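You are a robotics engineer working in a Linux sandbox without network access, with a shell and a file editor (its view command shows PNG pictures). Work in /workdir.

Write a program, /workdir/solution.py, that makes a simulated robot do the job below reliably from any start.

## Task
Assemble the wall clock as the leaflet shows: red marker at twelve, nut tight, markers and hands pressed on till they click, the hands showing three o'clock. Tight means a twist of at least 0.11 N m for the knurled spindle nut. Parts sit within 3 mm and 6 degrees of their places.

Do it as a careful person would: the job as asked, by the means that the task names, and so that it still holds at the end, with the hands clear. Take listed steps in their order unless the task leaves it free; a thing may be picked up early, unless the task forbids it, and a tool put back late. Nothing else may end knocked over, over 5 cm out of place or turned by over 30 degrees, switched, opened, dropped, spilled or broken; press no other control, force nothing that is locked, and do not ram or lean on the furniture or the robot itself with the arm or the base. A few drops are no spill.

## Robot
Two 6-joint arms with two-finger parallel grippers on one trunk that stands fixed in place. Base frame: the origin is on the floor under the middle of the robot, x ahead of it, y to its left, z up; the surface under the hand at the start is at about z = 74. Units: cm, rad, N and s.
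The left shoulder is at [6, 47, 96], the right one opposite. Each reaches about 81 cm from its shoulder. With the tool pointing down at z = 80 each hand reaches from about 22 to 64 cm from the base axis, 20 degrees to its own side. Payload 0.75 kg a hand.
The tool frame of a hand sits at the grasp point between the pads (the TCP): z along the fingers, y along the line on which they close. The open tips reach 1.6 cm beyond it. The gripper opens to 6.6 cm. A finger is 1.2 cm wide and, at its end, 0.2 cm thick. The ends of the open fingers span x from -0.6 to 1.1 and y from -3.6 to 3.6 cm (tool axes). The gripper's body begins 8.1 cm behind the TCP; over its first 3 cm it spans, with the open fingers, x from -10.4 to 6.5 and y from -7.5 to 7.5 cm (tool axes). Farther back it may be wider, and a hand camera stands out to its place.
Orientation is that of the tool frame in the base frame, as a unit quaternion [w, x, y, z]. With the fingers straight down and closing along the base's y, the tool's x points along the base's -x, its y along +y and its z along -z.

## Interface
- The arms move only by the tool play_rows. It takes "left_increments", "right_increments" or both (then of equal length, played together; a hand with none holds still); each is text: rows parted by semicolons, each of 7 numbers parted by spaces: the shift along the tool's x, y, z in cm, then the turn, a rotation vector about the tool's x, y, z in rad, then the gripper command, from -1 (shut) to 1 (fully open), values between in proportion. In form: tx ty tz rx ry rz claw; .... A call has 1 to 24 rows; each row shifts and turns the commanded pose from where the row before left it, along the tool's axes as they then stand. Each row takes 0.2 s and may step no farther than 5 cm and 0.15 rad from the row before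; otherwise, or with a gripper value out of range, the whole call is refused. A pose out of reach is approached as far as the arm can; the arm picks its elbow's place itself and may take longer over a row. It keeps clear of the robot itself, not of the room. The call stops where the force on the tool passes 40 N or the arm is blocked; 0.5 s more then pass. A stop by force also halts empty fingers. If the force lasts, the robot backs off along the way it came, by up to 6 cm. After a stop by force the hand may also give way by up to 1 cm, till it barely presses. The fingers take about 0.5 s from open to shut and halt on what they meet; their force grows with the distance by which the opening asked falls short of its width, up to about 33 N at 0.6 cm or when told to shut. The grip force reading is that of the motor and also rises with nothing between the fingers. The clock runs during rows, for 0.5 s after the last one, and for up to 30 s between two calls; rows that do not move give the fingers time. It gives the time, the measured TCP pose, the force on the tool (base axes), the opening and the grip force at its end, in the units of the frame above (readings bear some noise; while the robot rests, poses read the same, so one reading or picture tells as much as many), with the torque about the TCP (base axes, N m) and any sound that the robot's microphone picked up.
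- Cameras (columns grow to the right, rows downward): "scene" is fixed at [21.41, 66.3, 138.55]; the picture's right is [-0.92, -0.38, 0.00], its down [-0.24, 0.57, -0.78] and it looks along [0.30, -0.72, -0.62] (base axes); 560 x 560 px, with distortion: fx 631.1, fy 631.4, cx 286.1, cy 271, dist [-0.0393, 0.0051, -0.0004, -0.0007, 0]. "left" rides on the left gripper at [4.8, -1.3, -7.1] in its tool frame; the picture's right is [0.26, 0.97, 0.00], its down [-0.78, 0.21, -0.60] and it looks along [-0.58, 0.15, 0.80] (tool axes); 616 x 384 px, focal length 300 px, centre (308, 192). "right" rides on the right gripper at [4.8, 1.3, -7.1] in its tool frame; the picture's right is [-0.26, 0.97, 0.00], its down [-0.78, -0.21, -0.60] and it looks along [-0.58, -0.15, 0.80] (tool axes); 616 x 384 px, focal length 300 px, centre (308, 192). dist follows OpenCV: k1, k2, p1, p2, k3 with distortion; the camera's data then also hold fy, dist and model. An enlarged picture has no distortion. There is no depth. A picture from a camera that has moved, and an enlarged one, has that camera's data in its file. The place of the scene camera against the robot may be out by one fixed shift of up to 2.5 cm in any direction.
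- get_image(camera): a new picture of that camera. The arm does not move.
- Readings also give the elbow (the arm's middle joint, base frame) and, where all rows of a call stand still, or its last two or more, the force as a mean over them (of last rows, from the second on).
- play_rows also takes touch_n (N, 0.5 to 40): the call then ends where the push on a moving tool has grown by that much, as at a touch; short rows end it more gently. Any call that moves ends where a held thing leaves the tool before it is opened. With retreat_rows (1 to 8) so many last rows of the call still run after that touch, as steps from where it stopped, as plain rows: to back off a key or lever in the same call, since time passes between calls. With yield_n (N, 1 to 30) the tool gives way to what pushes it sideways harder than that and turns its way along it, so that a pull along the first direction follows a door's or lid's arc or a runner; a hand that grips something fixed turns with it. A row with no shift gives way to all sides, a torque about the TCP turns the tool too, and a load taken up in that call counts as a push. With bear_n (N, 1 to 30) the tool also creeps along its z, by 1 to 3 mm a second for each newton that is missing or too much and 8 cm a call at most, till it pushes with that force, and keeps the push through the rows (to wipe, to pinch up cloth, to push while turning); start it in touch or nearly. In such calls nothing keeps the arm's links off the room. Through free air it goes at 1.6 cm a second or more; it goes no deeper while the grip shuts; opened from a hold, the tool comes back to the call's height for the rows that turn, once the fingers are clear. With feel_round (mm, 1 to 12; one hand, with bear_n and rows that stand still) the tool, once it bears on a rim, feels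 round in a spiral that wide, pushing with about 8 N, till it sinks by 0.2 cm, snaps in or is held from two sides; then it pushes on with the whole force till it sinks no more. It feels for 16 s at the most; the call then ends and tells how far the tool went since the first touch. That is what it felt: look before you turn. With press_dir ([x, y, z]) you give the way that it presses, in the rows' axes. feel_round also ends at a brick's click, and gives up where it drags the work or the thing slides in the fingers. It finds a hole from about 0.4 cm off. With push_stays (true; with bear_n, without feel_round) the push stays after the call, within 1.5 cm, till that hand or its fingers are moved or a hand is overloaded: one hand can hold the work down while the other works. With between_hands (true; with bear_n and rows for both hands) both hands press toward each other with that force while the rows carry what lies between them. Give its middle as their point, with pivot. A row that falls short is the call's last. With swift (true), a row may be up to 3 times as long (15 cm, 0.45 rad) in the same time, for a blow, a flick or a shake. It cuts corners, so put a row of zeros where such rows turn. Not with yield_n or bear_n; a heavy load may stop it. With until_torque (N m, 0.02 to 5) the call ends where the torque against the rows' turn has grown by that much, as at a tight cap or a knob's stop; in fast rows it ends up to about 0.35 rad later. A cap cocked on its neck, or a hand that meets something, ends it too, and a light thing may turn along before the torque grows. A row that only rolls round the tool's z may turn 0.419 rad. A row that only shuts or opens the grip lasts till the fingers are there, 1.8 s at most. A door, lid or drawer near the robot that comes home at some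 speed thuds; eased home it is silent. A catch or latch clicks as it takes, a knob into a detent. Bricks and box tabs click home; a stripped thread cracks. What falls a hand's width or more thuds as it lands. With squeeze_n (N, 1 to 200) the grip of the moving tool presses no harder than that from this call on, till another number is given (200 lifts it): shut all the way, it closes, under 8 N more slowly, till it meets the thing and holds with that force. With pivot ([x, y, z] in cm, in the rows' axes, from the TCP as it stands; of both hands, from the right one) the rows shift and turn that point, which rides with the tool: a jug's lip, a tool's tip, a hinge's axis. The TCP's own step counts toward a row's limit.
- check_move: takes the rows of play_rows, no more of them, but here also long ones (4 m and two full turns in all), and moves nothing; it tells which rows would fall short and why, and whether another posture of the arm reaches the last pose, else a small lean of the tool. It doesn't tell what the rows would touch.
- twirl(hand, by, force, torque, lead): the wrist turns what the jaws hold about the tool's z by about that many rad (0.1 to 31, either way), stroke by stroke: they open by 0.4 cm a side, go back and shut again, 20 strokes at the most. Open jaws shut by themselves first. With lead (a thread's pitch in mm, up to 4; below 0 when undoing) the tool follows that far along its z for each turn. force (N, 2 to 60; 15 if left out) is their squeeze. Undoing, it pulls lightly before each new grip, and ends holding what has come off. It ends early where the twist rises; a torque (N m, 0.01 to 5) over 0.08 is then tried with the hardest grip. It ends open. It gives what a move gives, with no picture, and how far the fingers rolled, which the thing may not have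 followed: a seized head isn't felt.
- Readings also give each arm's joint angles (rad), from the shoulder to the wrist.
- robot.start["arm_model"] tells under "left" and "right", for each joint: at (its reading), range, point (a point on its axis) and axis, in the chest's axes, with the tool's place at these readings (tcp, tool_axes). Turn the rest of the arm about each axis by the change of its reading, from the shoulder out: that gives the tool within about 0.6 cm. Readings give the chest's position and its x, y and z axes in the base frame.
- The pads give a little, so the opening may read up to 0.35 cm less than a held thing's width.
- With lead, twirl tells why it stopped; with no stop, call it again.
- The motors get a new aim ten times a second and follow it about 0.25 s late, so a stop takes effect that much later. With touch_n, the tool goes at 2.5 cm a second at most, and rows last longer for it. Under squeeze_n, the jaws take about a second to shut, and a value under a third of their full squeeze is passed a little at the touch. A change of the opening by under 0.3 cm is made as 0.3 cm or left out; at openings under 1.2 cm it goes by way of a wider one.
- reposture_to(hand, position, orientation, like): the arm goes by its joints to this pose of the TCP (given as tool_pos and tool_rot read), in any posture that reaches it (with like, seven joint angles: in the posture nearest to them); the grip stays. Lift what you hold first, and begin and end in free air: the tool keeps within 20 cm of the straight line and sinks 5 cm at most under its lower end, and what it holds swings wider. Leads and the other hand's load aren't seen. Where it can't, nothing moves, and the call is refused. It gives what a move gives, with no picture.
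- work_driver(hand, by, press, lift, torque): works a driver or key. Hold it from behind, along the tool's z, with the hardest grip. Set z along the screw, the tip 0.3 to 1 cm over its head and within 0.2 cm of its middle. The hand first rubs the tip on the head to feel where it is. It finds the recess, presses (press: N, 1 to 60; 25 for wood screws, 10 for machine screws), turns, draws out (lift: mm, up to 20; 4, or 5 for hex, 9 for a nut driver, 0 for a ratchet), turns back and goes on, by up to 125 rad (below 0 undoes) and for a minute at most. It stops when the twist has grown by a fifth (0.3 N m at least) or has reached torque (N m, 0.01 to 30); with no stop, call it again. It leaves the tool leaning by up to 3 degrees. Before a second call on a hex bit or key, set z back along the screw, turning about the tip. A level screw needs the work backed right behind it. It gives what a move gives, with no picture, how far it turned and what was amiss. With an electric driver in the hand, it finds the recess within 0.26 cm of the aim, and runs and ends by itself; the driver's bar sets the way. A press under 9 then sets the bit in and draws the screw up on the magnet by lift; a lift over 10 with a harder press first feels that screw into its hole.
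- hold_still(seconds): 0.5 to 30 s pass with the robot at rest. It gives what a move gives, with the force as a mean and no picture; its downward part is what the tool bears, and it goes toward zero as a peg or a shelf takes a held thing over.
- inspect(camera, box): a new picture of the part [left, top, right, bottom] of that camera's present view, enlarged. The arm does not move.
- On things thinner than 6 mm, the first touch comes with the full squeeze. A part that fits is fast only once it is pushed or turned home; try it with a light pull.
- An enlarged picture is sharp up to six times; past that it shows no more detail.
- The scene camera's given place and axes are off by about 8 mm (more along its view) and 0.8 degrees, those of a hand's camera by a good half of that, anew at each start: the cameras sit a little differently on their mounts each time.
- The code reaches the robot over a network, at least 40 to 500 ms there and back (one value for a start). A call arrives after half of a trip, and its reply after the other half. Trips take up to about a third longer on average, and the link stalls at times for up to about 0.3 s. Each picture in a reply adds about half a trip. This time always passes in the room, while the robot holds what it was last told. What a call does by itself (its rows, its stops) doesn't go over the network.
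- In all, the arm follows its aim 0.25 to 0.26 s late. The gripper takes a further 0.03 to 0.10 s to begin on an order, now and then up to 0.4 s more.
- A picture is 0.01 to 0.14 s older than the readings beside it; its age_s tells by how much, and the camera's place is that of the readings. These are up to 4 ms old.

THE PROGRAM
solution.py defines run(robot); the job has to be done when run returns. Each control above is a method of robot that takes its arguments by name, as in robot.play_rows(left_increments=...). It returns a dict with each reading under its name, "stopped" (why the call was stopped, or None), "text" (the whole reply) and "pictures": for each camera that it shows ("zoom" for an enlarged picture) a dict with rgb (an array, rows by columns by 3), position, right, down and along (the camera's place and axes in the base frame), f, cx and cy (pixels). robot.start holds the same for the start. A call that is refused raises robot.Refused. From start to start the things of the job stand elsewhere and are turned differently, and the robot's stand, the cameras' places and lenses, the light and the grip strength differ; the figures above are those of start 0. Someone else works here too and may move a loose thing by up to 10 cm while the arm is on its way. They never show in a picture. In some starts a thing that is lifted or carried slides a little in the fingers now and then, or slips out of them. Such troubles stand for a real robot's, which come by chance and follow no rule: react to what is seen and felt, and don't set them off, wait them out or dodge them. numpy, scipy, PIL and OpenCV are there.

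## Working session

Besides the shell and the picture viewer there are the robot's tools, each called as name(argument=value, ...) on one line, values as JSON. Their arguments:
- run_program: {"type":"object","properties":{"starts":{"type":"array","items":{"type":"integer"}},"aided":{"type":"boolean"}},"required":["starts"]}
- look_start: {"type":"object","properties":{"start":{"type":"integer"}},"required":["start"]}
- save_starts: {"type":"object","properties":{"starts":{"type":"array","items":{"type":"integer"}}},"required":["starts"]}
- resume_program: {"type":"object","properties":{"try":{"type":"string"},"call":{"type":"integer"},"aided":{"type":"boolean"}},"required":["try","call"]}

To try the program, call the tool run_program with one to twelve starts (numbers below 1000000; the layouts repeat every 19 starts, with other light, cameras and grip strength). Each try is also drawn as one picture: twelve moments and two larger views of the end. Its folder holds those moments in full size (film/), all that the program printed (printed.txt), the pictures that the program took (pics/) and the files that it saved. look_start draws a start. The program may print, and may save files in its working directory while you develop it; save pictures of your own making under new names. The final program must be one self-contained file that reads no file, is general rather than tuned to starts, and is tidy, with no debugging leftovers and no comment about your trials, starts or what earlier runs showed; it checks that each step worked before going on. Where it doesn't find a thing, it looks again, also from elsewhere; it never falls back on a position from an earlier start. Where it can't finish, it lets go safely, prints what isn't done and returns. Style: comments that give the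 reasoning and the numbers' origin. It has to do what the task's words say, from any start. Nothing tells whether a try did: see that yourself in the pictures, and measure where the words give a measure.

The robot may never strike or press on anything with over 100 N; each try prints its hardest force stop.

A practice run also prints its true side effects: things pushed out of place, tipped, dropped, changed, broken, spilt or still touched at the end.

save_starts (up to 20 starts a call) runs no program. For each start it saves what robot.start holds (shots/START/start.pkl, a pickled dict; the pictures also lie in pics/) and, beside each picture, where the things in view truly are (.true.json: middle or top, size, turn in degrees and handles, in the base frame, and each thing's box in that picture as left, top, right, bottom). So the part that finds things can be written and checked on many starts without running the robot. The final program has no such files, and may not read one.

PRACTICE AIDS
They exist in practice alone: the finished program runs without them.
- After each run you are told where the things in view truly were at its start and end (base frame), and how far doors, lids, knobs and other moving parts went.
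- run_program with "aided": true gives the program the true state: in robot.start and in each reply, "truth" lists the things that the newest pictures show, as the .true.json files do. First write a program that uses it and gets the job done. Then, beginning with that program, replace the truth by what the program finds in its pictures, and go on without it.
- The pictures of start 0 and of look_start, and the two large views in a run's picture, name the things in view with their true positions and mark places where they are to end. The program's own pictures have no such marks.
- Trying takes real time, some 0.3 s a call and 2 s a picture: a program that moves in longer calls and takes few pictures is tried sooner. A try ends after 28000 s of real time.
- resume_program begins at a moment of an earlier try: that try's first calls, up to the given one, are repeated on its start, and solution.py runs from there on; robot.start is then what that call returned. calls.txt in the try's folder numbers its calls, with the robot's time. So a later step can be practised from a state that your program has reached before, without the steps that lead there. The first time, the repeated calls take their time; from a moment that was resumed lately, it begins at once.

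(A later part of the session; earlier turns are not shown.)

```bash
cd /workdir; cat dev/src/40* dev/src/45*
```

```text
# --------------------------------------------------------------------------
# The arms
# --------------------------------------------------------------------------

# Link lengths and the upper arm's kink, from robot.start["arm_model"].
UPPER, KINK, FORE, HAND = np.hypot(30, 6), np.arctan2(6, 30), 30.0, 20.0

# The joints' ranges less a margin, narrowed so that the elbow never gets
# straight (0.2) nor the wrist flat (0): there the arm no longer follows.
JOINT_LOW = np.array([-2.0, -1.7, 0.5, -2.3, 0.33, -2.9])
JOINT_HIGH = np.array([2.0, 1.15, 2.95, 2.3, 2.08, 2.9])

ROW_SHIFT, ROW_TURN = 4.0, 0.14       # a row may step 5 cm and 0.15 rad
FULL_WIDTH = 6.6
TOUCH = 9.0                           # N; on the way down friction alone reads up to 7
SHOULDER = np.eye(6)[1]               # this way the shoulder lowers the arm
# N m per rad that a joint lags its command, measured with the fingertips on the table.
STIFFNESS = np.array([300, 220, 450, 150, 280, 100])


def forward(shoulder, q):
    q = deg(q)
    T = pose(shoulder) @ turn(2, q[0]) @ turn(1, q[1] + deg(KINK)) @ pose(UP * UPPER)
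    T = T @ turn(1, q[2] - deg(KINK)) @ pose(UP * FORE)
    return T @ turn(2, q[3]) @ turn(1, q[4]) @ turn(2, q[5]) @ pose(UP * HAND)


def inverse(shoulder, T):
    """Joint angles for one pose or many, elbow up; out of reach it comes out straight."""
    x, y, z = (T[..., :3, 3] - HAND * T[..., :3, 2] - shoulder).T
    swing, out = np.arctan2(y, x), np.hypot(x, y)
    far = np.hypot(out, z)
    upper = np.arctan2(out, z) - np.arccos(np.minimum(1, (UPPER ** 2 + far ** 2 - FORE ** 2) / (2 * UPPER * far)))
    fore = np.arctan2(out - UPPER * np.sin(upper), z - UPPER * np.cos(upper))
    # M is the tool's orientation in the forearm's axes.
    M = Rotation.from_euler("ZY", np.array([swing, fore]).T).inv().as_matrix() @ T[..., :3, :3]
    return np.array([swing, upper - KINK, fore - upper + KINK, np.arctan2(M[..., 1, 2], M[..., 0, 2]),
                     np.arccos(M[..., 2, 2].clip(-1, 1)), np.arctan2(M[..., 2, 1], -M[..., 2, 0])]).T


class Arm:
    """One arm, told where its fingertips are truly to go.

    The readings are off by some degrees. They are put right by `errors`: six
    joint offsets, a shift of the shoulder and the camera's seat on the wrist,
    which calibrate() finds. `eye` is the camera's pose in the grip frame: the
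    tool's axes, with the origin between the ends of the fingers.
    """

    def __init__(self, robot, side):
        self.robot, self.side = robot, side
        self.sign = 1 if side == "left" else -1
        self.shoulder = np.add(robot.start["chest position"], robot.start["arm_model"][side]["point"][1])
        self.errors = np.zeros(15)
        self.claw, self.sounds = 1.0, []
        self.take(robot.start)
        self.aim, self.anchored = self.tool, False
        self.mount = inv(self.tool) @ self.camera_of(robot.start["pictures"][side])
        # The brightest third of the first picture is mostly the white table.
        rgb = robot.start["pictures"][side]["rgb"].astype(float)
        light = rgb[rgb.mean(2) > np.percentile(rgb.mean(2), 70)]
        self.white = np.median(light / light.mean(1, keepdims=True), axis=0)
        self.eye = shifted(self.mount, [-0.2, 0, -1.55])

    def take(self, reply):
        self.reply = reply
        w, x, y, z = reply[self.side + "_tool_rot"]
        self.tool = pose(reply[self.side + "_tool_pos"], Rotation.from_quat([x, y, z, w]).as_matrix())
        self.width = reply[self.side + "_gripper_width"]
        self.force = np.array(reply[self.side + "_force"])
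        self.sounds += re.findall("heard: (.*)", reply["text"])

    @staticmethod
    def camera_of(picture):
        axes = np.c_[picture["right"], picture["down"], picture["along"]]
        return pose(picture["position"], Rotation.from_matrix(axes).as_matrix())

    def posture(self):
        return inverse(self.shoulder, self.tool)

    def camera(self, q=None, errors=None):
        """Where the camera truly is, now or at the joint readings q."""
        q = self.posture() if q is None else q
        e = self.errors if errors is None else errors
        return forward(self.shoulder + e[6:9], q + e[:6]) @ twist(e[9:]) @ self.mount

    def grip(self, q=None):
        return self.camera(q) @ inv(self.eye)

    def joints(self, grip):
        """The joint readings that bring the grip frame to this pose."""
        e = self.errors
        tool = grip @ self.eye @ inv(twist(e[9:]) @ self.mount)
        return inverse(self.shoulder + e[6:9], tool) - e[:6]

    def reaches(self, grips):
        q = self.joints(grips)
        return ((q > JOINT_LOW) & (q < JOINT_HIGH)).all(-1)

    def strain(self, grips, hover):
        """How awkward it is to work at these poses, coming from `hover` cm above.

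        Near a straight elbow or a flat wrist a small step takes a large turn
        of the joints, and the hand jumps by millimetres.
        """
        cost = 0.2 * (1 - grips[..., 2, 2] ** 2)
        for poses in (grips, raised(grips, hover)):
            _, _, elbow, _, wrist, roll = self.joints(poses).T
            cost = cost + np.where(self.reaches(poses), 2 * np.maximum(1.0 - elbow, 0)
                                   + 2 * np.maximum(0.65 - wrist, 0) + 0.02 * np.abs(roll), np.inf)
        return cost

    def play(self, aims, **options):
        """Command these tool poses, a row each; False if that was stopped."""
        rows = []
        for aim in aims:
            step = untwist(inv(self.aim) @ aim)
            for left in range(int(max(norm(step[:3]) / 4.9, norm(step[3:]) / 0.148)) + 1, 0, -1):
                step = untwist(inv(self.aim) @ aim) / left
                rows.append(" ".join(f"{v:.5f}" for v in [*step, self.claw]))
                self.aim = self.aim @ twist(step)
        for first in range(0, len(rows), 24):
            text = ";".join(rows[first:first + 24])
            self.take(self.robot.play_rows(**{self.side + "_increments": text}, **options))
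            if self.reply["stopped"]:
                self.aim, self.anchored = self.tool, False
                return False
        return True

    def anchor(self):
        """Rows add to a command that can't be read; in free air, set it outright."""
        if not self.anchored:
            x, y, z, w = Rotation.from_matrix(self.aim[:3, :3]).as_quat()
            self.take(self.robot.reposture_to(hand=self.side, position=self.aim[:3, 3].tolist(),
                                              orientation=[w, x, y, z],
                                              like=self.reply[self.side + "_joint angles"]))
            self.anchored = True

    def swing(self, stops):
        """Go by the joints through these postures, so the wrist never turns over."""
        path = []
        for a, b in zip(stops, stops[1:]):
            for n in range(2, 100):
                aims = [forward(self.shoulder, q) for q in np.linspace(a, b, n)]
                steps = np.array([untwist(inv(p) @ q) for p, q in zip(aims, aims[1:])])
                if norm(steps[:, :3], axis=1).max() < ROW_SHIFT and norm(steps[:, 3:], axis=1).max() < ROW_TURN:
                    break
            path += aims[1:]
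        return self.play(path + path[-1:])

    def slide(self, grip, step=1.0, **options):
        """Go straight to a pose, `step` cm a row.

        The command moves by what is still missing, so that whatever the soft
        joints lag behind it is made good.
        """
        wanted = forward(self.shoulder, self.joints(grip))
        shift, spin = (wanted - self.tool)[:3, 3], untwist(wanted @ inv(self.tool))[3:]
        n = int(max(norm(shift) / step, norm(spin) / 0.1)) + 1
        return self.play([pose(self.aim[:3, 3] + k * shift,
                               Rotation.from_rotvec(k * spin).as_matrix() @ self.aim[:3, :3])
                          for k in np.arange(1, n + 1) / n], **options)

    def lift(self, by):
        """Go straight up.

        The shoulder sticks till its command is some 0.05 rad ahead. It gets
        that lead first, or the other joints would drag the hand sideways.
        """
        lead = -0.05 * norm((self.tool[:3, 3] - self.shoulder)[:2]) / 55
        n = int(by / 0.7) + 2
        return self.play([forward(self.shoulder, inverse(self.shoulder, raised(self.tool, h)) + lead * SHOULDER)
                          for h in np.linspace(0, by, n)])

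    def steer(self, grip, point, height, step=0.5, **options):
        """One step down toward `height` above a pose, and to right over it.

        What counts is where `point` (grip frame) gets to. Its last millimetres
        sideways are made by the wrist alone, whose joints stick the least; and
        the hand never goes up, as the shoulder would not follow.
        """
        miss = apply(grip, point) - apply(self.grip(), point)
        sink = min(miss[2] + height, 0)
        miss[2] = 0
        if norm(miss) > 0.4:
            return self.slide(raised(grip, self.height_over(grip, point) + sink), step, **options)
        wrist, along = self.aim[:3, 3] - HAND * self.aim[:3, 2], self.aim[:3, 2]
        miss[2] = -miss @ along / min(along[2], -0.6)
        spin = np.cross(along, miss) / (HAND + 1.5 + point[2])
        n = int(-sink / step) + 1
        return self.play([pose(wrist + k * sink * UP, Rotation.from_rotvec(min(1, k * n) * spin).as_matrix())
                          @ shifted(self.aim, -wrist) for k in np.arange(1, n + 1) / n], **options)

    def lower(self, grip, point, height=0.0, within=0.08):
        """Come down to `height` over a pose in ever shorter steps; False if it met something first."""
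        for _ in range(14):
            left = self.height_over(grip, point) - height
            if self.force[2] > TOUCH:
                return left < 0.2
            if left < 0.06 and self.off_line(grip, point) < within:
                break
            if not self.steer(grip, point, height + 0.4 * left * (left > 0.25)):
                raise Trouble(self.reply["stopped"])
        return left < 0.2

    def push(self, force):
        """One step toward pushing straight down with `force` N.

        A command that simply lies lower would shove sideways nearly as hard,
        so each joint is given the lead that its share of the force calls for.
        """
        q, tip = self.posture(), [0, 0, 1.5]
        levers = np.array([apply(forward(self.shoulder, q + d), tip) - apply(forward(self.shoulder, q), tip)
                           for d in np.eye(6) * 1e-4]) / 1e-2
        lead = 0.8 * levers @ (self.force - force * UP) / STIFFNESS
        return self.play([forward(self.shoulder, inverse(self.shoulder, self.aim) + lead)] * 2)

    def height_over(self, grip, point):
        return (apply(self.grip(), point) - apply(grip, point))[2]

    def off_line(self, grip, point):
        return norm((apply(self.grip(), point) - apply(grip, point))[:2])

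    def open_to(self, width, **options):
        self.claw = float(np.clip(2 * width / FULL_WIDTH - 1, -1, 1))
        self.play([self.aim], **options)

    def look(self, points=None):
        """A picture; with `points`, enlarged round them if that is worth it."""
        box = None
        if points is not None:
            picture = self.robot.start["pictures"][self.side]
            size = np.array(picture["rgb"].shape[1::-1])
            uv = View(picture, self.camera()).project(points)
            # Past six times an enlargement shows no more.
            half = size / 2 * np.clip(np.max(np.ptp(uv, axis=0) / size), 1 / 6, 1)
            middle = np.clip((uv.min(0) + uv.max(0)) / 2, half, size - half)
            if half[0] < 0.45 * size[0]:
                box = [int(round(v)) for v in (*(middle - half), *(middle + half))]
        if box:
            picture = self.robot.inspect(camera=self.side, box=box)["pictures"]["zoom"]
        else:
            picture = self.robot.get_image(camera=self.side)["pictures"][self.side]
        # The arm creeps, so the picture's own pose is the better reading.
        self.tool = self.camera_of(picture) @ inv(self.mount)
        view = View(picture, self.camera(), self.white)
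        view.posture = self.posture()
        view.hidden = view.cover(fingers(self.width, 6.7), self.grip(), view.f / 150)
        return view

    def facing(self, point, distance, yaw, tilt, above=0.0):
        """The grip pose from which the camera sees `point` that far off.

        The point comes `above` degrees over the picture's middle, where the
        fingers hide less.
        """
        T = pointing(yaw, tilt)
        ray = apply(self.eye, distance * np.array([0, -np.sin(rad(above)), np.cos(rad(above))]))
        return pose(point - T[:3, :3] @ ray, T[:3, :3])

    def find_fingers(self):
        """Measure `eye` from the fingers' outline at three openings."""
        sights = []
        for width in (1.6, 4.0, FULL_WIDTH):
            self.open_to(width)
            self.play([self.aim] * 2)
            view = self.look(apply(self.grip(), box([-2, 2], [-4.5, 4.5], [0])))
            view.camera, view.hidden = self.eye, 0 * view.hidden
            sights.append((view, fingers(self.width)))
        # The camera sits up to 0.8 cm off its drawing, so begin all round.
        fits = [fit_outline(sights, "black", pose([x, y, 0]), [1, 1, 1, 1, 1, 1], (30, 16, 8), np.eye(4))
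                for x in (-0.6, 0, 0.6) for y in (-0.6, 0, 0.6)]
        T = max(fits, key=lambda T: outline_score(sights, "black", T))
        T = fit_outline(sights, "black", T, [1, 1, 1, 1, 1, 1], prior=np.eye(4))
        self.debug = sights, T, outline_score(sights, "black", T)
        self.eye = inv(T) @ self.eye
# --------------------------------------------------------------------------
# What is in the way
# --------------------------------------------------------------------------

def slab(T, half_x, half_y, radius=0.0):
    """An obstacle: all that lies under a rounded rectangle in the plane z = 0 of T."""
    return np.r_[inv(T)[:3].ravel(), half_x, half_y, radius]


def bounds(points):
    """The level slab that holds these points: round or square, whichever is smaller."""
    flat, top = np.float32(points[:, :2]), points[:, 2].max()
    middle, radius = cv2.minEnclosingCircle(flat)
    (x, y), (length, width), yaw = cv2.minAreaRect(flat)
    if np.pi * radius ** 2 < length * width:
        return slab(pose([*middle, top]), 0, 0, radius)
    return slab(pose([x, y, top]) @ turn(2, yaw), length / 2, width / 2)


def gaps(points, slabs):
    """For each slab and point, how far the point is beside it and over it."""
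    slabs = np.array(slabs)
    frames = slabs[:, :12].reshape(-1, 3, 4)
    x, y, over = (frames[:, :, :3] @ np.atleast_2d(points).T + frames[:, :, 3:]).swapaxes(0, 1)
    u, v = np.abs(x) - slabs[:, 12:13], np.abs(y) - slabs[:, 13:14]
    return signed_distance(u, v) - slabs[:, 14:], over


def signed_distance(u, v):
    """How far a point lies outside the corner u, v < 0; below 0 inside it."""
    return np.sqrt(np.maximum(u, 0) ** 2 + np.maximum(v, 0) ** 2) + np.minimum(np.maximum(u, v), 0)


def clearance(points, slabs):
    """The least distance from the points to the slabs; below 0 inside one."""
    return signed_distance(*gaps(points, slabs)).min()


def ground(point, slabs, margin=0.0):
    """The height of the highest slab, grown by `margin`, at a point's x and y."""
    beside, over = gaps(point, slabs)
    return point[2] - over[beside < margin].min()
```

```bash
cd /workdir; cat dev/src/50* dev/src/55* dev/src/60*
```

```text
# --------------------------------------------------------------------------
# The dial
# --------------------------------------------------------------------------

SQUARE_HOURS = {"blue": 9, "green": 6, "yellow": 3, "red": 12}      # as the leaflet shows


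# Where the parts on the spindle sit when fitted, in the dial's frame.
SEATS = {"rosette": np.eye(4), "nut": pose(UP * 1.2),
         "hour hand": pose(UP * 1.87) @ turn(2, -90), "minute hand": pose(UP * 2.88)}


def socket(hour):
    """A socket's mouth in the dial's frame: z up from the face, x toward twelve."""
    return turn(2, -30 * hour) @ pose([SOCKET_RING, 0, 0])


def fit_points(view, points, uv, T):
    """The pose near T at which these points fall on these pixels, and their misses."""
    def misses(x):
        return (view.project(apply(T @ twist(x), points)) - uv).ravel()
    fit = least_squares(misses, np.zeros(6), loss="soft_l1", f_scale=0.5, x_scale=[1, 1, 1, 0.1, 0.1, 0.1])
    return T @ twist(fit.x), norm(fit.fun.reshape(-1, 2), axis=1)


def dark_spots(view):
    """Middles of the compact dark spots that lie on a bright ground."""
    bright = view.rgb.max(2).astype(np.float32)
    white = np.percentile(bright, 97)
    size = int(view.f * 0.15) | 1
    ground = cv2.morphologyEx(cv2.GaussianBlur(bright, (0, 0), 1), cv2.MORPH_CLOSE, np.ones((size, size)))
    dark = ((bright < 0.6 * ground) & (ground > 0.7 * white)).astype(np.uint8)
    spots = []
    for contour in cv2.findContours(dark, cv2.RETR_LIST, cv2.CHAIN_APPROX_NONE)[0]:
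        hull = cv2.convexHull(contour)
        m = cv2.moments(hull)
        if m["m00"] > 25 and cv2.contourArea(contour) > 0.85 * m["m00"] and view.shows(hull[:, 0]).all():
            spots.append([m["m10"] / m["m00"], m["m01"] / m["m00"]])
    return np.array(spots).reshape(-1, 2)


def find_sockets(view, level):
    """The dial's pose, but for whole hours, from its ring of empty sockets."""
    uv = dark_spots(view)
    if len(uv) < 8:
        return None, 0
    spots = view.on_plane(uv, pose(UP * level))
    ring = np.array([socket(hour)[:3, 3] for hour in range(12)])
    best = (0, None, None)
    # Try each pair of spots as neighbours (4.7 cm apart) or as next but one (9 cm).
    for a in spots:
        for b in spots:
            for hour in (1, 2):
                side = ring[hour] - ring[0]
                if abs(norm(b - a) / norm(side) - 1) < 0.2:
                    R = turn(2, heading(b - a) - heading(side))
                    scale = norm(b - a) / norm(side)
                    T = pose(a - apply(R, scale * ring[0])) @ R
                    gaps = norm(apply(T, scale * ring)[:, None] - spots, axis=2)
                    score = np.maximum(1.5 - gaps.min(1), 0).sum()
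                    if score > best[0]:
                        best = (score, raised(T, level), gaps)
    _, T, gaps = best
    if T is None or (gaps.min(1) < 1.5).sum() < 7:
        return None, 0
    hours, nearest = np.flatnonzero(gaps.min(1) < 1.5), gaps.argmin(1)
    for _ in range(3):
        T, misses = fit_points(view, ring[hours], uv[nearest[hours]], T)
        gaps = norm(view.project(apply(T, ring))[:, None] - uv, axis=2)
        hours, nearest = np.flatnonzero(gaps.min(1) < view.f / 200), gaps.argmin(1)
        if len(hours) < 7:
            return None, 0
    return T, len(hours)


class Dial:
    """The dial, known again by its terrazzo pattern once markers fill its sockets."""

    HALF, SCALE = 12, 20          # the map spans 24 cm at 0.5 mm a pixel

    def __init__(self, view, T):
        # Numerals stand 6.4 cm out, at the quarters only. All are of one
        # height, so the two figures of "12" spread the widest.
        flat, valid = view.flat(T, self.HALF, self.SCALE)
        bright = flat.max(2)
        y, x = np.nonzero((bright < 0.68 * np.median(bright[100:-100, 100:-100])) & (valid > 0))
        spots = self.from_map(np.c_[x, y])
        ink = [spots[norm(spots - socket(hour)[:3, 3] * 6.4 / SOCKET_RING, axis=1) < 1.4]
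               for hour in range(12)]
        quarters = max((range(k, 12, 3) for k in range(3)), key=lambda hours: min(len(ink[h]) for h in hours))
        if min(len(ink[hour]) for hour in quarters) < 60:
            raise Trouble("the numerals are not all in view")
        *_, (second, _), (widest, twelve) = sorted((ink[hour].var(0).sum(), hour) for hour in quarters)
        if widest < 1.25 * second:
            raise Trouble("no numeral is clearly the twelve")
        self.pose = T @ turn(2, -30 * twelve)
        self.points, self.looks = self.features(view, self.pose, DIAL_RADIUS - 0.5)

    def from_map(self, uv, half=HALF):
        uv = np.reshape(uv, (-1, 2)) / self.SCALE
        return np.c_[uv[:, 0] - half, half - uv[:, 1], np.zeros(len(uv))]

    def features(self, view, T, radius):
        half = int(radius) + 2
        flat, valid = view.flat(T, half, self.SCALE)
        # The chips are pale; each one's darkest colour channel shows it best.
        keys, looks = cv2.SIFT_create(contrastThreshold=0.02, enable_precise_upscale=True).detectAndCompute(
            flat.min(2), cv2.erode(valid, np.ones((7, 7))))
        if not keys:
            return np.zeros((0, 3)), None
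        points = self.from_map([key.pt for key in keys], half)
        inside = norm(points, axis=1) < radius
        return points[inside], looks[inside]

    def locate(self, view):
        """The dial's pose as this view shows it, or None."""
        T = self.pose
        # First search wide, as it may have been moved; then lay the picture
        # on the pose found, where the pattern has its true shape.
        for radius, miss in ((DIAL_RADIUS + 6, 0.6), (DIAL_RADIUS, 0.15)):
            points, looks = self.features(view, T, radius)
            if len(points) < 15:
                return None
            pairs = np.array([(a.trainIdx, a.queryIdx) for a, b in
                              cv2.BFMatcher().knnMatch(looks, self.looks, k=2)
                              if a.distance < 0.8 * b.distance]).reshape(-1, 2)
            if len(pairs) < 15:
                return None
            known, seen = self.points[pairs[:, 0]], points[pairs[:, 1]]
            _, agree = cv2.findHomography(known[:, :2], seen[:, :2], cv2.RANSAC, miss)
            agree = agree[:, 0] > 0
            if agree.sum() < 15:
                return None
            uv = view.project(apply(T, seen[agree]))
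            (x, y), spin = self.rigid(known[agree], seen[agree])
            T, misses = fit_points(view, known[agree], uv, T @ pose([x, y, 0]) @ turn(2, spin))
        self.debug = agree.sum(), np.median(misses)
        return T if np.median(misses) < view.f / 200 else None

    @staticmethod
    def rigid(a, b):
        a, b = a[:, 0] + 1j * a[:, 1], b[:, 0] + 1j * b[:, 1]
        spin = np.angle(np.vdot(a - a.mean(), b - b.mean()))
        shift = b.mean() - a.mean() * np.exp(1j * spin)
        return (shift.real, shift.imag), deg(spin)
# --------------------------------------------------------------------------
# The parts: how they can lie, how they are told apart, how they are held
# --------------------------------------------------------------------------

MARKERS, HANDS = ("round", "square"), ("hour hand", "minute hand")
KINDS = {"black": ("round", "hour hand"), "red": ("square",), "yellow": ("square",), "green": ("square",),
         "blue": ("square",), "orange": ("rosette",), "brass": ("nut",), "teal": ("minute hand",)}
# Outline scores from which a shape counts as seen: anywhere, and where it is expected.
SURE, LIKELY = 0.6, 0.45


class Part:
    """A part, where it is (None while that is not known) and the views that say so."""

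    def __init__(self, kind, colour):
        self.kind, self.colour = kind, colour
        self.name = f"{colour} {kind}" + " marker" * (kind in MARKERS)
        self.pieces = SHAPES[kind]
        self.width, self.height = np.ptp(self.pieces[0], axis=0)[1:]
        self.pose, self.views, self.fitted = None, [], False

    def middle(self, T=None):
        """The middle of the head, disc or hub."""
        return apply(self.pose if T is None else T, UP * self.height / 2)

    def points(self, T=None):
        return apply(self.pose if T is None else T, np.vstack(self.pieces))

    def slabs(self):
        return [bounds(apply(self.pose, piece)) for piece in self.pieces]

    def lying(self, floor, yaw):
        """Its pose when it lies by itself with its middle over the point `floor`."""
        if self.kind not in MARKERS:
            return pose(floor) @ turn(2, yaw)
        return (pose(floor + UP * self.width / 2) @ turn(2, yaw) @ turn(1, 90)
                @ pose(-UP * self.height / 2))

    def spins(self):
        """The turns about its axis that leave it looking the same."""
        step = 360 if self.kind in HANDS else 90 if self.kind == "square" else 15
        return np.array([turn(2, angle) for angle in range(0, 360, step)])

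    def holds(self):
        """The ways to hold it: grip pose in its frame, and what each is worth less."""
        beyond = pose(UP * 0.3)           # the tips pass the gripped spot by this much
        if self.kind in MARKERS:
            # A lying marker is stood up by taking it aslant and setting it
            # down aslant, the two slants making 90 degrees. The wider angles
            # only shift it, as does a hold between head and peg's end.
            sides = (20, 30, 40, 46, 50, 54, 70, 90, 110, 130, -40, -70, -90, -110, -140)
            return ([(pose(UP * 0.82) @ pointing(0, tilt) @ beyond, 0.0) for tilt in sides]
                    + [(pose(UP * 0.2) @ turn(0, side) @ turn(1, tilt) @ beyond, 0.6)
                       for side in (-90, 90) for tilt in (-25, 0, 25)])
        holds = []
        for yaw in range(0, 360, 15) if self.kind in HANDS else [0]:
            # The tips stay over a hand's blade, unless they pass on both sides of it.
            high = self.kind in HANDS and abs(wrap(yaw, 180)) > 15
            for tilt in (-20, 0, 10, 20, 30, 38, 46):
                z = (0.42 if high else 0.17) + 0.3 * np.cos(rad(tilt)) + 0.5 * abs(np.sin(rad(tilt)))
                holds.append((pose(UP * z) @ pointing(yaw, tilt) @ beyond, 0.2 * high))
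        return holds

    def grip_width(self, hold):
        """How wide it is between the fingers."""
        return np.ptp(np.vstack(self.pieces)[:, 2]) if abs(hold[2, 1]) > 0.7 else self.width

    def fit(self, views, T, slack, reaches=(20, 10, 6, 4, 3, 2)):
        """Its pose near T by these views, and the outline score there."""
        sights = [(view, self.pieces) for view in views]
        T = fit_outline(sights, self.colour, T, slack, reaches)
        if self.kind == "round" and abs(T[2, 2]) < 0.7:
            # Its roll can't be seen; keep y level, as the fingers will close along it.
            T = T @ turn(2, heading(T[2, :2]) + 180)
        return outline_score(sights, self.colour, T), T

    def see(self, view):
        """Refine its pose by one more view; False if that doesn't show it there."""
        score, T = self.fit([view], self.pose, [0.5, 0.5, 0.03, 0.5, 0.5, 15], (40, 20, 10, 6, 4, 3, 2))
        if self.views:
            # Two views tell height and tilt too, unless it has moved between them.
            views = self.views[-2:] + [view]
            _, both = self.fit(views, self.pose, [1, 1, 1, 10, 10, 15], (60, 40, 20, 10, 6, 4, 3, 2))
            scores = [outline_score([(v, self.pieces)], self.colour, both) for v in views]
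            if min(scores) > LIKELY and scores[-1] > score - 0.1:
                self.pose, self.views = both, views
                return True
        if score > LIKELY:
            self.pose, self.views = T, [view]
        return score > LIKELY

    def recognise(self, view, uv, supports):
        """Try each way it could rest under pixel `uv`; the best score and pose."""
        poses = []
        for level in supports["levels"]:
            floor = view.on_plane(uv, pose(UP * (level + self.height / 2)))[0] + UP * level
            low, high = (ground(floor, supports["slabs"], margin) for margin in (-0.7, 0.7))
            on_post = self.kind not in MARKERS and level == supports["post"]
            if on_post or min(abs(level - low), abs(level - high)) < 0.2:
                turns = range(0, 360, 30) if self.kind in MARKERS + HANDS else [0]
                poses += [self.lying(floor, yaw) for yaw in turns]
                if self.kind in MARKERS:
                    # It stands only in a rack; after a fall it may rest on its head.
                    end = np.eye(4) if level == supports["rack"] else pose(UP * self.height) @ turn(0, 180)
                    poses += [pose(floor) @ turn(2, yaw) @ end for yaw in (0, 30, 60)]
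        slack = [0.5, 0.5, 0.03, 0.5, 0.5, 20]
        rough = sorted((self.fit([view], T, slack, (30, 15, 8, 4)) for T in poses), key=lambda fit: -fit[0])
        # One view hardly tells the height; in doubt a part is on its post.
        return max((self.fit([view], T, slack, (8, 4, 3, 2)) for _, T in rough[:5]), default=(0, None),
                   key=lambda fit: fit[0] + 0.05 * (abs(fit[1][2, 3] - supports["post"]) < 0.15))


def disc(size):
    return cv2.getStructuringElement(cv2.MORPH_ELLIPSE, (int(size) | 1, int(size) | 1))


def spots(view, colour, width, level):
    """Points at `level` where there is a patch of this colour, about `width` across."""
    plane, half, scale = pose([*view.camera[:2, 3], level]), 32, 8
    like, valid = view.flat(plane, half, scale, view.likeness(colour))
    # Drop what is under 1.1 cm across (holes, blades, chips) or over 6 cm.
    like = cv2.morphologyEx(cv2.GaussianBlur(like, (0, 0), 1.5), cv2.MORPH_OPEN, disc(1.1 * scale))
    like -= cv2.morphologyEx(like, cv2.MORPH_OPEN, disc(6 * scale))
    like = cv2.filter2D(like, -1, disc(width * scale) / disc(width * scale).sum())
    # The parts stand out by 0.5 or more.
    peaks = (like == cv2.dilate(like, disc(2.4 * scale))) & (like > 0.42)
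    v, u = np.nonzero(peaks & (cv2.erode(valid, disc(3 * scale)) > 0))
    return apply(plane, np.c_[u / scale - half, half - v / scale, 0 * u])
# --------------------------------------------------------------------------
# Getting about, and getting to know the arms
# --------------------------------------------------------------------------

TABLE = 74.0
# The work board with its two racks, in the board's frame: z up from its top,
# x away from the robot. Some parts wait on posts.
BOARD, BOARD_HALF = 0.9, (17.1, 40.25)
RACK, RACK_HALF, RACK_PLACES = 1.5, (4.8, 7.5), ((-4.8, 24.0), (-4.8, -23.45))
POST = 1.0
SPINDLE = 3.7
PLATFORM = slab(pose([-35.5, 0, TABLE + 8]), 50, 100)       # the robot stands on it


class Cell:
    """The arms and all that is known of the things round them."""

    def __init__(self, robot):
        self.robot = robot
        self.arms = [Arm(robot, "left"), Arm(robot, "right")]
        self.level = TABLE + BOARD
        self.dial = self.board = None
        self.posts, self.random = [], np.random.default_rng(0)
        self.parts = ([Part("square", colour) for colour in SQUARE_HOURS] + [Part("round", "black") for _ in range(8)]
                      + [Part("rosette", "orange"), Part("nut", "brass"),
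                         Part("hour hand", "black"), Part("minute hand", "teal")])

    def supports(self):
        """All that a part may rest on."""
        return ([slab(pose(UP * (self.level - BOARD)), 500, 500), slab(self.board, *BOARD_HALF),
                 slab(self.dial.pose, 0, 0, DIAL_RADIUS)]
                + [slab(self.board @ pose([*place, RACK]), *RACK_HALF) for place in RACK_PLACES])

    def obstacles(self, without=None):
        if self.board is None:
            return [slab(pose(UP * (self.level + 9)), 500, 500)]
        leaflet = slab(self.board @ pose([BOARD_HALF[0] + 2, 0, 0]) @ turn(1, -72), 30, 60)
        return (self.supports() + [PLATFORM, leaflet, slab(self.dial.pose @ pose(UP * SPINDLE), 0, 0, 0.3)]
                + [bounds(apply(self.board, post)) for post in self.posts]
                + [s for part in self.parts if part is not without and part.pose is not None for s in part.slabs()])

    def travel(self, arm, grip, load=np.zeros((0, 3))):
        """Take the hand to a pose in free air, in an arc as high as need be."""
        for other in self.arms:
            if other is not arm and other.sign * other.tool[1, 3] < 33:
                self.park(other)
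        self.arc(arm, arm.joints(grip), load)

    def arc(self, arm, goal, load=np.zeros((0, 3))):
        arm.anchor()
        start = inverse(arm.shoulder, arm.aim)
        hull, slabs = np.vstack([BODY, finger_skin(arm.width), load]), self.obstacles()

        def room(q):
            return clearance(apply(arm.grip(q), hull), slabs)

        # The arm cuts corners and sags, so on the way it needs more room than at rest.
        needed = 3.0 if np.abs(goal - start).max() > 0.3 else min(2.0, room(start), room(goal)) - 0.3
        for lift in np.arange(0, 0.6, 0.05):
            up = -lift * SHOULDER
            if min(room(q + up) for q in np.linspace(start, goal, 14)) > needed:
                break
        # Always arrive from above: the shoulder then lags by a known 0.008 rad.
        stops = [start, start + up, goal + up - 0.06 * SHOULDER, goal - 0.008 * SHOULDER]
        if not arm.swing(stops if lift else stops[1:]):
            raise Trouble(f"the {arm.side} arm was stopped on its way: {arm.reply['stopped']}")

    def park(self, arm):
        self.arc(arm, arm.joints(pose([36, arm.sign * 44, self.level + 24]) @ pointing(0)))

    def viewpoints(self, arm, point, distances, tilts, above=10.0, room=2.0):
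        """Poses in reach and in the clear from which the camera faces `point`."""
        hull, slabs = np.vstack([BODY, finger_skin(FULL_WIDTH)]), self.obstacles()
        grips = np.array([arm.facing(point, distance, yaw, tilt, above)
                          for distance in distances for tilt in tilts for yaw in range(0, 360, 20)])
        return [grip for grip in grips[arm.reaches(grips)] if clearance(apply(grip, hull), slabs) > room]

    @staticmethod
    def nearest(arm, grips):
        return min(grips, key=lambda grip: norm(arm.joints(grip) - arm.posture()))

    def move_board(self, T):
        for part in self.parts:
            if part.pose is not None and not part.fitted:
                part.pose, part.views = T @ inv(self.board) @ part.pose, []
        self.board = T

    def follow_dial(self, view):
        """Take the dial's pose from this view, if it shows it; what is fitted goes along."""
        T = self.dial.locate(view)
        if T is None:
            return False
        for part in self.parts:
            if part.fitted:
                part.pose = T @ inv(self.dial.pose) @ part.pose
        self.dial.pose = T
        return True

    def find_dial(self):
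        """Search the table for the ring of sockets, and map the dial from right above."""
        face = self.level + DIAL_HEIGHT
        for arm in self.arms[::-1]:
            for x, y in ((44, 0), (44, -14), (44, 14), (32, 0), (56, 0), (44, -28), (44, 28)):
                middle = np.array([x, y, face])
                for attempt in range(4):
                    grips = self.viewpoints(arm, middle, [36], [-25], 12)
                    if not grips:
                        break
                    grips.sort(key=lambda grip: norm(arm.joints(grip) - arm.posture()))
                    self.travel(arm, grips[min(attempt // 2 * 2, len(grips) - 1)])
                    view = arm.look(apply(pose(middle), drum((DIAL_RADIUS + 2, 0))) if attempt else None)
                    T, count = find_sockets(view, face)
                    if T is None:
                        break
                    middle = T[:3, 3]
                    if attempt and count >= 10:
                        with suppress(Trouble):
                            self.dial = Dial(view, T)
                            return
        raise Trouble("the dial was not found")

    def dial_sightings(self, arm, count):
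        """The dial as seen from postures that differ as much as they can."""
        grips = self.viewpoints(arm, self.dial.pose[:3, 3], [20, 27, 34], [-45, -25, -5, 12, 28])
        postures = np.array([arm.joints(grip) for grip in grips])
        # The big joints have the smaller sweeps, so they count for more.
        scaled = postures * [4, 3, 2, 1.5, 1.5, 0.7]
        chosen = [0]
        while len(chosen) <= count:
            chosen.append(norm(scaled[:, None] - scaled[chosen], axis=2).min(1).argmax())
        left, sightings = [grips[k] for k in chosen[1:]], []
        while left:
            left.sort(key=lambda grip: np.abs(arm.joints(grip) - arm.posture()).max())
            self.travel(arm, left.pop(0))
            view = arm.look(apply(self.dial.pose, drum((DIAL_RADIUS + 2, 0))))
            T = self.dial.locate(view)
            if T is not None:
                sightings.append((view.posture, inv(view.camera) @ T))
        return sightings

    def calibrate(self):
        """Find the errors of both arms' readings: those that make the dial stand still."""
        sightings = [self.dial_sightings(arm, 12) for arm in self.arms]
        self.sightings = sightings
        spread = np.r_[[0.03] * 6, [0.5] * 3, [0.5] * 3, [0.03] * 3]

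        def misses(x):
            dial = inv(self.dial.pose @ twist(x[30:]))
            # A sighting is good to about 0.4 mm and 0.1 degree.
            return np.concatenate(
                [untwist(dial @ arm.camera(q, e) @ seen) / np.repeat([0.04, rad(0.1)], 3)
                 for arm, e, own in zip(self.arms, x[:30].reshape(2, 15), sightings) for q, seen in own]
                + [x[:30] / np.tile(spread, 2)])

        fit = least_squares(misses, np.zeros(36), x_scale="jac")
        fit = least_squares(misses, fit.x, x_scale="jac", loss="soft_l1", f_scale=2)
        self.dial.pose = self.dial.pose @ twist(fit.x[30:])
        for arm, errors in zip(self.arms, fit.x[:30].reshape(2, 15)):
            arm.errors = errors
        self.level = self.dial.pose[2, 3] - DIAL_HEIGHT
        self.misfit = fit.fun[:-30].reshape(-1, 6)
```

```bash
cd /workdir; cat dev/src/65* dev/src/70* dev/src/80* dev/src/85*
```

```text
# --------------------------------------------------------------------------
# Finding the board and the parts
# --------------------------------------------------------------------------

class Survey:
    """One search for the parts whose place is not known; each round looks from new places."""

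    # All of the table between the robot's platform and the leaflet.
    WHOLE = box(np.arange(24, 71, 3), np.arange(-54, 52, 3), [TABLE + BOARD])

    def __init__(self, cell):
        self.cell, self.eyes = cell, []

    def missing(self):
        return [part for part in self.cell.parts if part.pose is None]

    def search(self, near=None):
        """Look round the point `near`, if given, and then everywhere; True once all are found."""
        areas = [self.WHOLE] * 3
        if near is not None:
            # A thing may have been moved by 10 cm.
            areas = [self.WHOLE[norm((self.WHOLE - near)[:, :2], axis=1) < 13]] * 2 + areas[:2]
        for area in areas:
            views, close_ups = self.photograph(area)
            if self.find_board(views):
                self.name(close_ups)
            if not self.missing():
                return True
        return False

    def tour(self, area):
        """Arms and poses that between them show all of the area from above."""
        options = []
        for arm in self.cell.arms:
            frame = View(self.cell.robot.start["pictures"][arm.side], arm.eye)
            frame.hidden = frame.cover(fingers(0, 6.7), np.eye(4), 25)
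            frame.hidden[:15], frame.hidden[-15:], frame.hidden[:, :15], frame.hidden[:, -15:] = 1, 1, 1, 1
            for aim in box([30, 44, 58], arm.sign * np.arange(-3, 46, 12), [self.cell.level]):
                for grip in self.cell.viewpoints(arm, aim, [32], [-28], 14):
                    eye = (grip @ arm.eye)[:3, 3]
                    if all(norm(eye - other) > 7 for other in self.eyes):
                        # Seen more aslant than 37 degrees, a marker may hide behind a rack.
                        steep = norm((area - eye)[:, :2], axis=1) < 0.75 * (eye[2] - self.cell.level)
                        options.append((arm, grip, steep & frame.shows(frame.project(apply(inv(grip), area)))))
        unseen, tour = np.ones(len(area), bool), []
        while options:
            arm, grip, shown = max(options, key=lambda option: (option[2] & unseen).sum())
            if (shown & unseen).sum() < 0.012 * len(area):
                break
            unseen &= ~shown
            tour.append((arm, grip))
            self.eyes.append((grip @ arm.eye)[:3, 3])
        return sorted(tour, key=lambda stop: (stop[0].sign, stop[0].joints(stop[1])[5]))

    def photograph(self, area):
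        """Views of the area, and close-ups of all in it that may be a missing part."""
        cell, views, close_ups = self.cell, [], []
        first_time = cell.board is None
        for arm, grip in self.tour(area):
            arm.open_to(0)
            cell.travel(arm, grip)
            view = arm.look()
            views.append(view)
            cell.follow_dial(view)
            # Known things and the dial's empty sockets need no second look.
            known = np.array([apply(cell.dial.pose, socket(hour)[:3, 3]) for hour in range(12)]
                             + [part.middle() for part in cell.parts if part.pose is not None])
            known = view.on_plane(view.project(known), pose(UP * (cell.level + 1.2)))[:, :2]
            taken = []
            for colour, width in {part.colour: part.width for part in self.missing()[::-1]}.items():
                for point in spots(view, colour, width, cell.level + 1.2):
                    on_dial = norm(view.on_plane(view.project(point), cell.dial.pose)) < DIAL_RADIUS
                    seen = sum(c == colour and norm(p - point) < 1.2 for _, c, p in close_ups)
                    if (norm((area - point)[:, :2], axis=1).min() > 3 or seen > 1 or on_dial and first_time
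                            or norm(known - point[:2], axis=1).min() < 0.9):
                        continue
                    if not any(norm(p - point) < 1.2 for _, p in taken):
                        taken.append((arm.look(point + drum((3.4, 0))), point))
                    close_ups.append((min(taken, key=lambda t: norm(t[1] - point))[0], colour, point))
        return views, close_ups

    def find_board(self, views):
        """Place the board by its two wooden racks; if it has moved, so has all on it."""
        cell = self.cell
        racks = [box([-RACK_HALF[0], RACK_HALF[0]], [-RACK_HALF[1], RACK_HALF[1]], [0, RACK]) + [*place, 0]
                 for place in RACK_PLACES]
        sights, slack = [(view, racks) for view in views], [2, 2, 0.02, 0.01, 0.01, 5]
        guesses = [] if cell.board is None else [cell.board]
        plane = pose([45, 0, cell.level + RACK])
        like, valid = np.array([view.flat(plane, 50, 4, view.likeness("wood").clip(0, 1)) for view in views]).swapaxes(0, 1)
        wood = cv2.blur((like * valid).sum(0) / np.maximum(valid.sum(0), 1), (50, 50))
        wood[:, :100] = wood[:, 300:] = 0
        middles = []
        for _ in racks:
            v, u = np.unravel_index(wood.argmax(), wood.shape)
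            middles.append(apply(plane, [u / 4 - 50, 50 - v / 4, -RACK]))
            cv2.circle(wood, (int(u), int(v)), 80, 0, -1)
        right, left = sorted(middles, key=lambda middle: middle[1])
        guesses.append(pose(left) @ turn(2, heading(left - right) - 90) @ pose([*-np.array(RACK_PLACES[0]), 0]))
        for guess in guesses:
            T = fit_outline(sights, "wood", guess, slack, (20, 10, 6, 3, 2))
            if outline_score(sights, "wood", T) > 0.75:
                if cell.board is None or norm(apply(T, racks) - apply(cell.board, racks), axis=2).max() > 0.7:
                    cell.move_board(T)
                break
        return cell.board is not None

    def name(self, close_ups):
        """Give each missing part the best-fitting sighting that no other part has."""
        cell, fits = self.cell, []
        supports = {"slabs": cell.supports(), "post": cell.level + POST, "rack": cell.level + RACK}
        supports["levels"] = [cell.level - BOARD, cell.level, supports["post"], supports["rack"], cell.dial.pose[2, 3]]
        for view, colour, point in close_ups:
            view.screens = supports["slabs"][2:]
            for part in {part.kind: part for part in self.missing() if part.colour == colour}.values():
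                fits.append((*part.recognise(view, view.project(point), supports), part.name, view))
        self.debug = fits
        for score, T, name, view in sorted(fits, key=lambda fit: -fit[0]):
            if score < SURE:
                break
            free = [part for part in self.missing() if part.name == name]
            middle = next(part for part in cell.parts if part.name == name).middle(T)
            there = [part for part in cell.parts if part.pose is not None and norm(part.middle() - middle) < 1.3]
            if free and not there:
                free[0].pose, free[0].views = T, [view]
# --------------------------------------------------------------------------
# Choosing arm, hold and way
# --------------------------------------------------------------------------

HOVER = 4.0                   # the hand comes in from this high above its work
GAP = 0.42                    # between each open finger and the part


class Planner:
    """Weighs the ways to move one part. A cost of 1 is about as bad as one more regrasp."""

    def __init__(self, cell, part):
        self.cell, self.part = cell, part
        self.slabs = np.array(cell.obstacles(without=part))

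    def crowding(self, grip, width):
        """The cost of how close the hand comes to things at this pose."""
        distance = gaps(grip[:3, 3], self.slabs)[0][:, 0]
        beside, over = gaps(apply(grip, finger_skin(width)), self.slabs[distance < 10])
        # The tips are meant to come close to what lies under them.
        room = signed_distance(beside, over + 0.4 * (over.min(1, keepdims=True) > 0.03)).min()
        if room > 0.08:
            room = min(room, clearance(apply(grip, BODY), self.slabs[distance < 22]) - 0.3)
        return 3 * max(0.5 - room, 0) if room > 0.08 else np.inf

    def best(self, arm, hold, poses, limit=np.inf):
        """Of these poses of the part and their like, the cheapest to hold it at, if under `limit`."""
        poses = (np.array(poses)[:, None] @ self.part.spins()).reshape(-1, 4, 4)
        grips = poses @ hold
        # The fingers point down to within 60 degrees and close nearly level.
        upright = (grips[:, 2, 2] < -0.5) & (np.abs(grips[:, 2, 1]) < 0.24)
        poses, grips, found = poses[upright], grips[upright], (np.inf, None)
        if len(poses):
            costs = arm.strain(grips, HOVER) + 2 * np.abs(grips[:, 2, 1])
            for k in np.argsort(costs):
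                if costs[k] >= limit:
                    break
                cost = costs[k] + self.crowding(grips[k], self.part.grip_width(hold) + 2 * GAP)
                if cost < limit:
                    limit, found = cost, (cost, poses[k])
        return found

    def ways(self, poses, holds):
        """(cost, arm, hold) for each way to have it in hand at one of these poses."""
        ways = [(self.best(arm, hold, poses)[0] + extra, arm, hold)
                for arm in self.cell.arms for hold, extra in holds]
        return sorted((way for way in ways if way[0] < np.inf), key=lambda way: way[0])

    def cheapest(self, ways, poses, limit=np.inf):
        """Of `ways`, the one that also serves best at one of these poses."""
        found = (np.inf, None, None)
        for cost, arm, hold in ways:
            if cost < limit:
                cost += self.best(arm, hold, poses, limit - cost)[0]
                if cost < limit:
                    limit, found = cost, (cost, arm, hold)
        return found

    def free_places(self):
        """Poses, at random, in which the part would lie on one level and well clear of all else."""
        supports, random = self.cell.supports(), self.cell.random
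        for x, y, yaw in random.uniform([23, -36, 0], [62, 36, 360], (2500, 3)):
            floor = np.array([x, y, 0])
            floor[2] = ground(floor, supports[:2])
            T = self.part.lying(floor, yaw)
            beside, over = gaps(self.part.points(T)[::3], self.slabs)
            inside, outside = beside.max(1) < -1, beside.min(1) > 1
            if (inside & (over.min(1) > -0.01) | outside & (beside.min(1) > 2 * (over.min(1) < 0))).all():
                yield T

    def stopover(self, picks, puts=None, limit=np.inf):
        """The best place to set it down on its way: cost, arm, hold and that place."""
        found = (np.inf, None, None, None)
        for count, T in enumerate(self.free_places()):
            if count > 250 and limit < np.inf:
                break
            way = 0.005 * norm((T - self.part.pose)[:3, 3])
            cost, arm, hold = self.cheapest(picks, [T], limit - way - (puts[0][0] if puts else 0))
            cost += way
            if puts and cost < limit:
                cost += self.cheapest(puts, [T], limit - cost)[0]
            if cost < limit:
                limit, found = cost, (cost, arm, hold, T)
        return found

    def final_ways(self, goals):
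        # The camera must see under a part that is to be fitted.
        return self.ways(goals, [(hold, extra) for hold, extra in self.part.holds()
                                 if self.part.kind not in MARKERS or hold[0, 2] > 0])

    def plan(self, goals):
        """Cost, arm, hold, and a place to stop over at (None if it can go straight to a goal)."""
        picks, puts = self.ways([self.part.pose], self.part.holds()), self.final_ways(goals)
        if not picks or not puts:
            return np.inf, None, None, None
        direct = self.cheapest(puts, [self.part.pose])
        if direct[0] > 1 + picks[0][0] + puts[0][0]:
            cost, arm, hold, place = self.stopover(picks, puts, direct[0] - 1)
            if cost < np.inf:
                return cost + 1, arm, hold, place
        return (*direct, None)
# --------------------------------------------------------------------------
# Taking a part, carrying it and setting it down
# --------------------------------------------------------------------------

class Load:
    """A part and the arm that handles it. `hold` is the grip's pose in the part's frame."""

    def __init__(self, cell, arm, part, hold):
        self.cell, self.arm, self.part, self.hold = cell, arm, part, hold
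        self.width = part.grip_width(hold)
        self.held = False

    def in_grip(self, point):
        """A point of the part, in the grip frame."""
        return apply(inv(self.hold), point)

    def pose(self):
        return self.arm.grip() @ inv(self.hold)

    def nearest_like(self, T, other):
        """Of the poses that look the same as T, the one turned least from `other`."""
        return max(T @ self.part.spins(), key=lambda S: np.trace(S.T[:3, :3] @ other[:3, :3]))

    def take(self):
        cell, arm, part = self.cell, self.arm, self.part
        planned = Planner(cell, part).best(arm, self.hold, [part.pose])[1]
        arm.open_to(self.width + 2 * GAP)
        cell.travel(arm, raised(planned @ self.hold, HOVER))
        view = arm.look(part.middle() + drum((max(3.0, part.width), 0)))
        view.screens = cell.supports()[2:]
        if not part.see(view):
            raise Lost("it is no longer where it was")
        T = self.nearest_like(part.pose, planned)
        grip, spot = T @ self.hold, self.in_grip(part.middle(np.eye(4)))
        if not arm.reaches(grip) or Planner(cell, part).crowding(grip, self.width + 2 * GAP) == np.inf:
            raise Trouble("seen from close by, it can't be taken this way")
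        arm.slide(raised(grip, 2.6))
        LOG('hover', arm, grip, spot)
        reached = arm.lower(grip, spot)
        LOG('down', arm, grip, spot)
        if not reached:
            raise Lost("the fingers met something on their way down")
        arm.open_to(0)
        self.held = True
        # The pads give by up to 0.35 cm.
        if not -0.4 < arm.width - self.width < 0.15:
            raise Lost(f"the fingers shut to {arm.width} cm")
        # It now sits where it lay, but midway between the fingers.
        self.hold = inv(T) @ arm.grip()
        self.hold = self.hold @ pose([0, self.in_grip(part.middle(np.eye(4)))[1], 0])
        if part.kind not in MARKERS and abs(T[2, 3] - cell.level - POST) < 0.4:
            cell.posts += [apply(inv(cell.board) @ T, piece) * [1, 1, 0] + UP * (POST + 0.5) for piece in part.pieces]
        arm.lift(3)
        LOG('lifted', arm, grip, spot)
        part.pose, part.views = None, []
        self.check()

    def check(self):
        if self.arm.width < self.width - 0.5:
            raise Lost("it slipped out of the fingers")

    def carry(self, T, height):
        """Bring it to `height` over the pose T."""
        self.cell.travel(self.arm, raised(T @ self.hold, height), self.in_grip(np.vstack(self.part.pieces)))
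        self.check()

    def measure(self):
        """See how it sits: it turns about the closing line and slides under quite small loads."""
        arm, part = self.arm, self.part
        view = arm.look(part.middle(self.pose()) + self.pose()[:3, :3].T[0] * 0 + apply(
            pose(R=arm.grip()[:3, :3]), box(*[[-r, r] for r in [max(1.4, 0.6 * part.width)] * 3])))
        view.camera = arm.eye
        view.hidden = view.cover(fingers(arm.width), np.eye(4), 3)
        spot = self.in_grip(UP * self.hold[2, 3] + UP * 0.2)
        for pivots in ([0], [-20, 20], [-80, -60, -40, 40, 60, 80]):
            sights = [(view, part.pieces)]
            fits = [fit_outline(sights, part.colour, pose(spot) @ turn(1, pivot) @ pose(-spot) @ inv(self.hold),
                                [0.2, 0.03, 0.2, 1, 10, 1 if part.kind == "square" else 4], (30, 20, 10, 6, 4, 3, 2))
                    for pivot in pivots]
            score, T = max(((outline_score(sights, part.colour, T), T) for T in fits), key=lambda fit: fit[0])
            if score > 0.7:
                break
        LOGHAND(view, part, inv(self.hold), T, score)
        if score > LIKELY:
            self.hold = inv(T)
        return score > LIKELY

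    def release(self):
        self.arm.open_to(self.width + 2 * GAP)
        self.held = False
        self.arm.lift(HOVER - 1)

    def set_down(self, T):
        """Lay it at the pose T, or one that looks the same."""
        arm, part = self.arm, self.part
        T = Planner(self.cell, part).best(arm, self.hold, [T])[1] if True else T
        if T is None:
            raise Trouble("it can't be set down there as it is held")
        self.carry(T, HOVER)
        self.measure()
        arm.slide(raised(T @ self.hold, 2))
        arm.lower(T @ self.hold, self.in_grip(part.middle(np.eye(4))), 0.03, 0.3)
        LOG('laid', arm, T @ self.hold, self.in_grip(part.middle(np.eye(4))))
        part.pose = raised(T, 0)
        part.pose[:2, 3] += (part.middle(self.pose()) - part.middle(T))[:2]
        self.release()

    def press(self, forces=(14, 18, 22, 25, 28, 31, 33, 33)):
        """Push it home with a rising force; True once it is heard to click."""
        arm = self.arm
        relaxed, arm.sounds = arm.aim, []
        for force in forces:
            went_on = arm.push(force)
            LOG(f'push {force}', arm, arm.grip(), None)
            if arm.sounds or not went_on:
                break
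        if arm.anchored:
            arm.play([relaxed])
        return bool(arm.sounds)
# --------------------------------------------------------------------------
# The job
# --------------------------------------------------------------------------

class Job:
    def __init__(self, cell):
        self.cell = cell

    def places(self, part):
        """Where the part may go, in the dial's frame."""
        if part.kind == "square":
            return [socket(SQUARE_HOURS[part.colour])]
        if part.kind == "round":
            taken = [apply(inv(self.cell.dial.pose), other.pose[:3, 3]) for other in self.cell.parts if other.fitted]
            return [socket(hour) for hour in range(12)
                    if hour % 3 and all(norm(socket(hour)[:3, 3] - p) > 2 for p in taken)]
        return [SEATS[part.kind]]

    def fetch(self, part):
        """Get the part in hand so that it can be fitted, setting it down on the way if need be."""
        cell = self.cell
        for _ in range(4):
            cost, arm, hold, stopover = Planner(cell, part).plan(cell.dial.pose @ self.places(part))
            if arm is None:
                raise Trouble("there is no room to take it")
            print(part.name, arm.side, round(cost, 1), round(angle_between(hold[:3, 2], -UP)), stopover is not None and stopover[:3, 3])
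            self.load = Load(cell, arm, part, hold)
            self.load.take()
            if stopover is None:
                return self.load
            self.load.set_down(stopover)
        raise Trouble("it could not be brought within reach")

    def hover(self, load, height):
        """Hold the part over its place; that place, in the dial's frame."""
        cell, arm, part = self.cell, load.arm, load.part
        for _ in range(3):
            T = Planner(cell, part).best(arm, load.hold, cell.dial.pose @ self.places(part))[1]
            if T is None:
                raise Trouble("it can't be fitted as it is held")
            place, grip = inv(cell.dial.pose) @ T, T @ load.hold
            load.carry(T, height)
            before = cell.dial.pose
            seen = cell.follow_dial(arm.look())
            print('  dial', seen, (cell.dial.pose - before)[:3, 3] * 10, deg(untwist(cell.dial.pose @ inv(before))[3:]), cell.dial.debug[0])
            if not load.measure():
                raise Trouble("it is not seen in the fingers")
            change = untwist(inv(grip) @ cell.dial.pose @ place @ load.hold)
            if norm(change[:3]) < 0.7 and norm(change[3:]) < rad(5):
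                return place
        raise Trouble("it keeps shifting")

    def fit_marker(self, part):
        load = self.fetch(part)
        arm, place = load.arm, self.hover(load, 5)
        T, tip = self.cell.dial.pose @ place, -UP
        arm.slide(raised(T @ load.hold, 2.5))
        arm.lower(T @ load.hold, load.in_grip(tip), 1.6, 0.3)
        load.measure()
        grip, tip = T @ load.hold, load.in_grip(tip)
        # The peg is 1 cm long, and the socket's chamfer takes it from 0.2 cm off.
        arm.lower(grip, tip, 1.2, 0.06)
        LOG('over', arm, grip, tip)
        for height in (0.95, 0.75, 0.55):
            arm.steer(grip, tip, height)
            LOG('in', arm, grip, tip)
            if arm.force[2] > TOUCH and arm.height_over(grip, tip) > 0.7:
                arm.lift(2)
                raise Trouble("its peg missed the socket")
        clicked = load.press()
        LOG('eased', arm, grip, tip)
        load.release()
        part.pose, part.fitted = T, clicked
```

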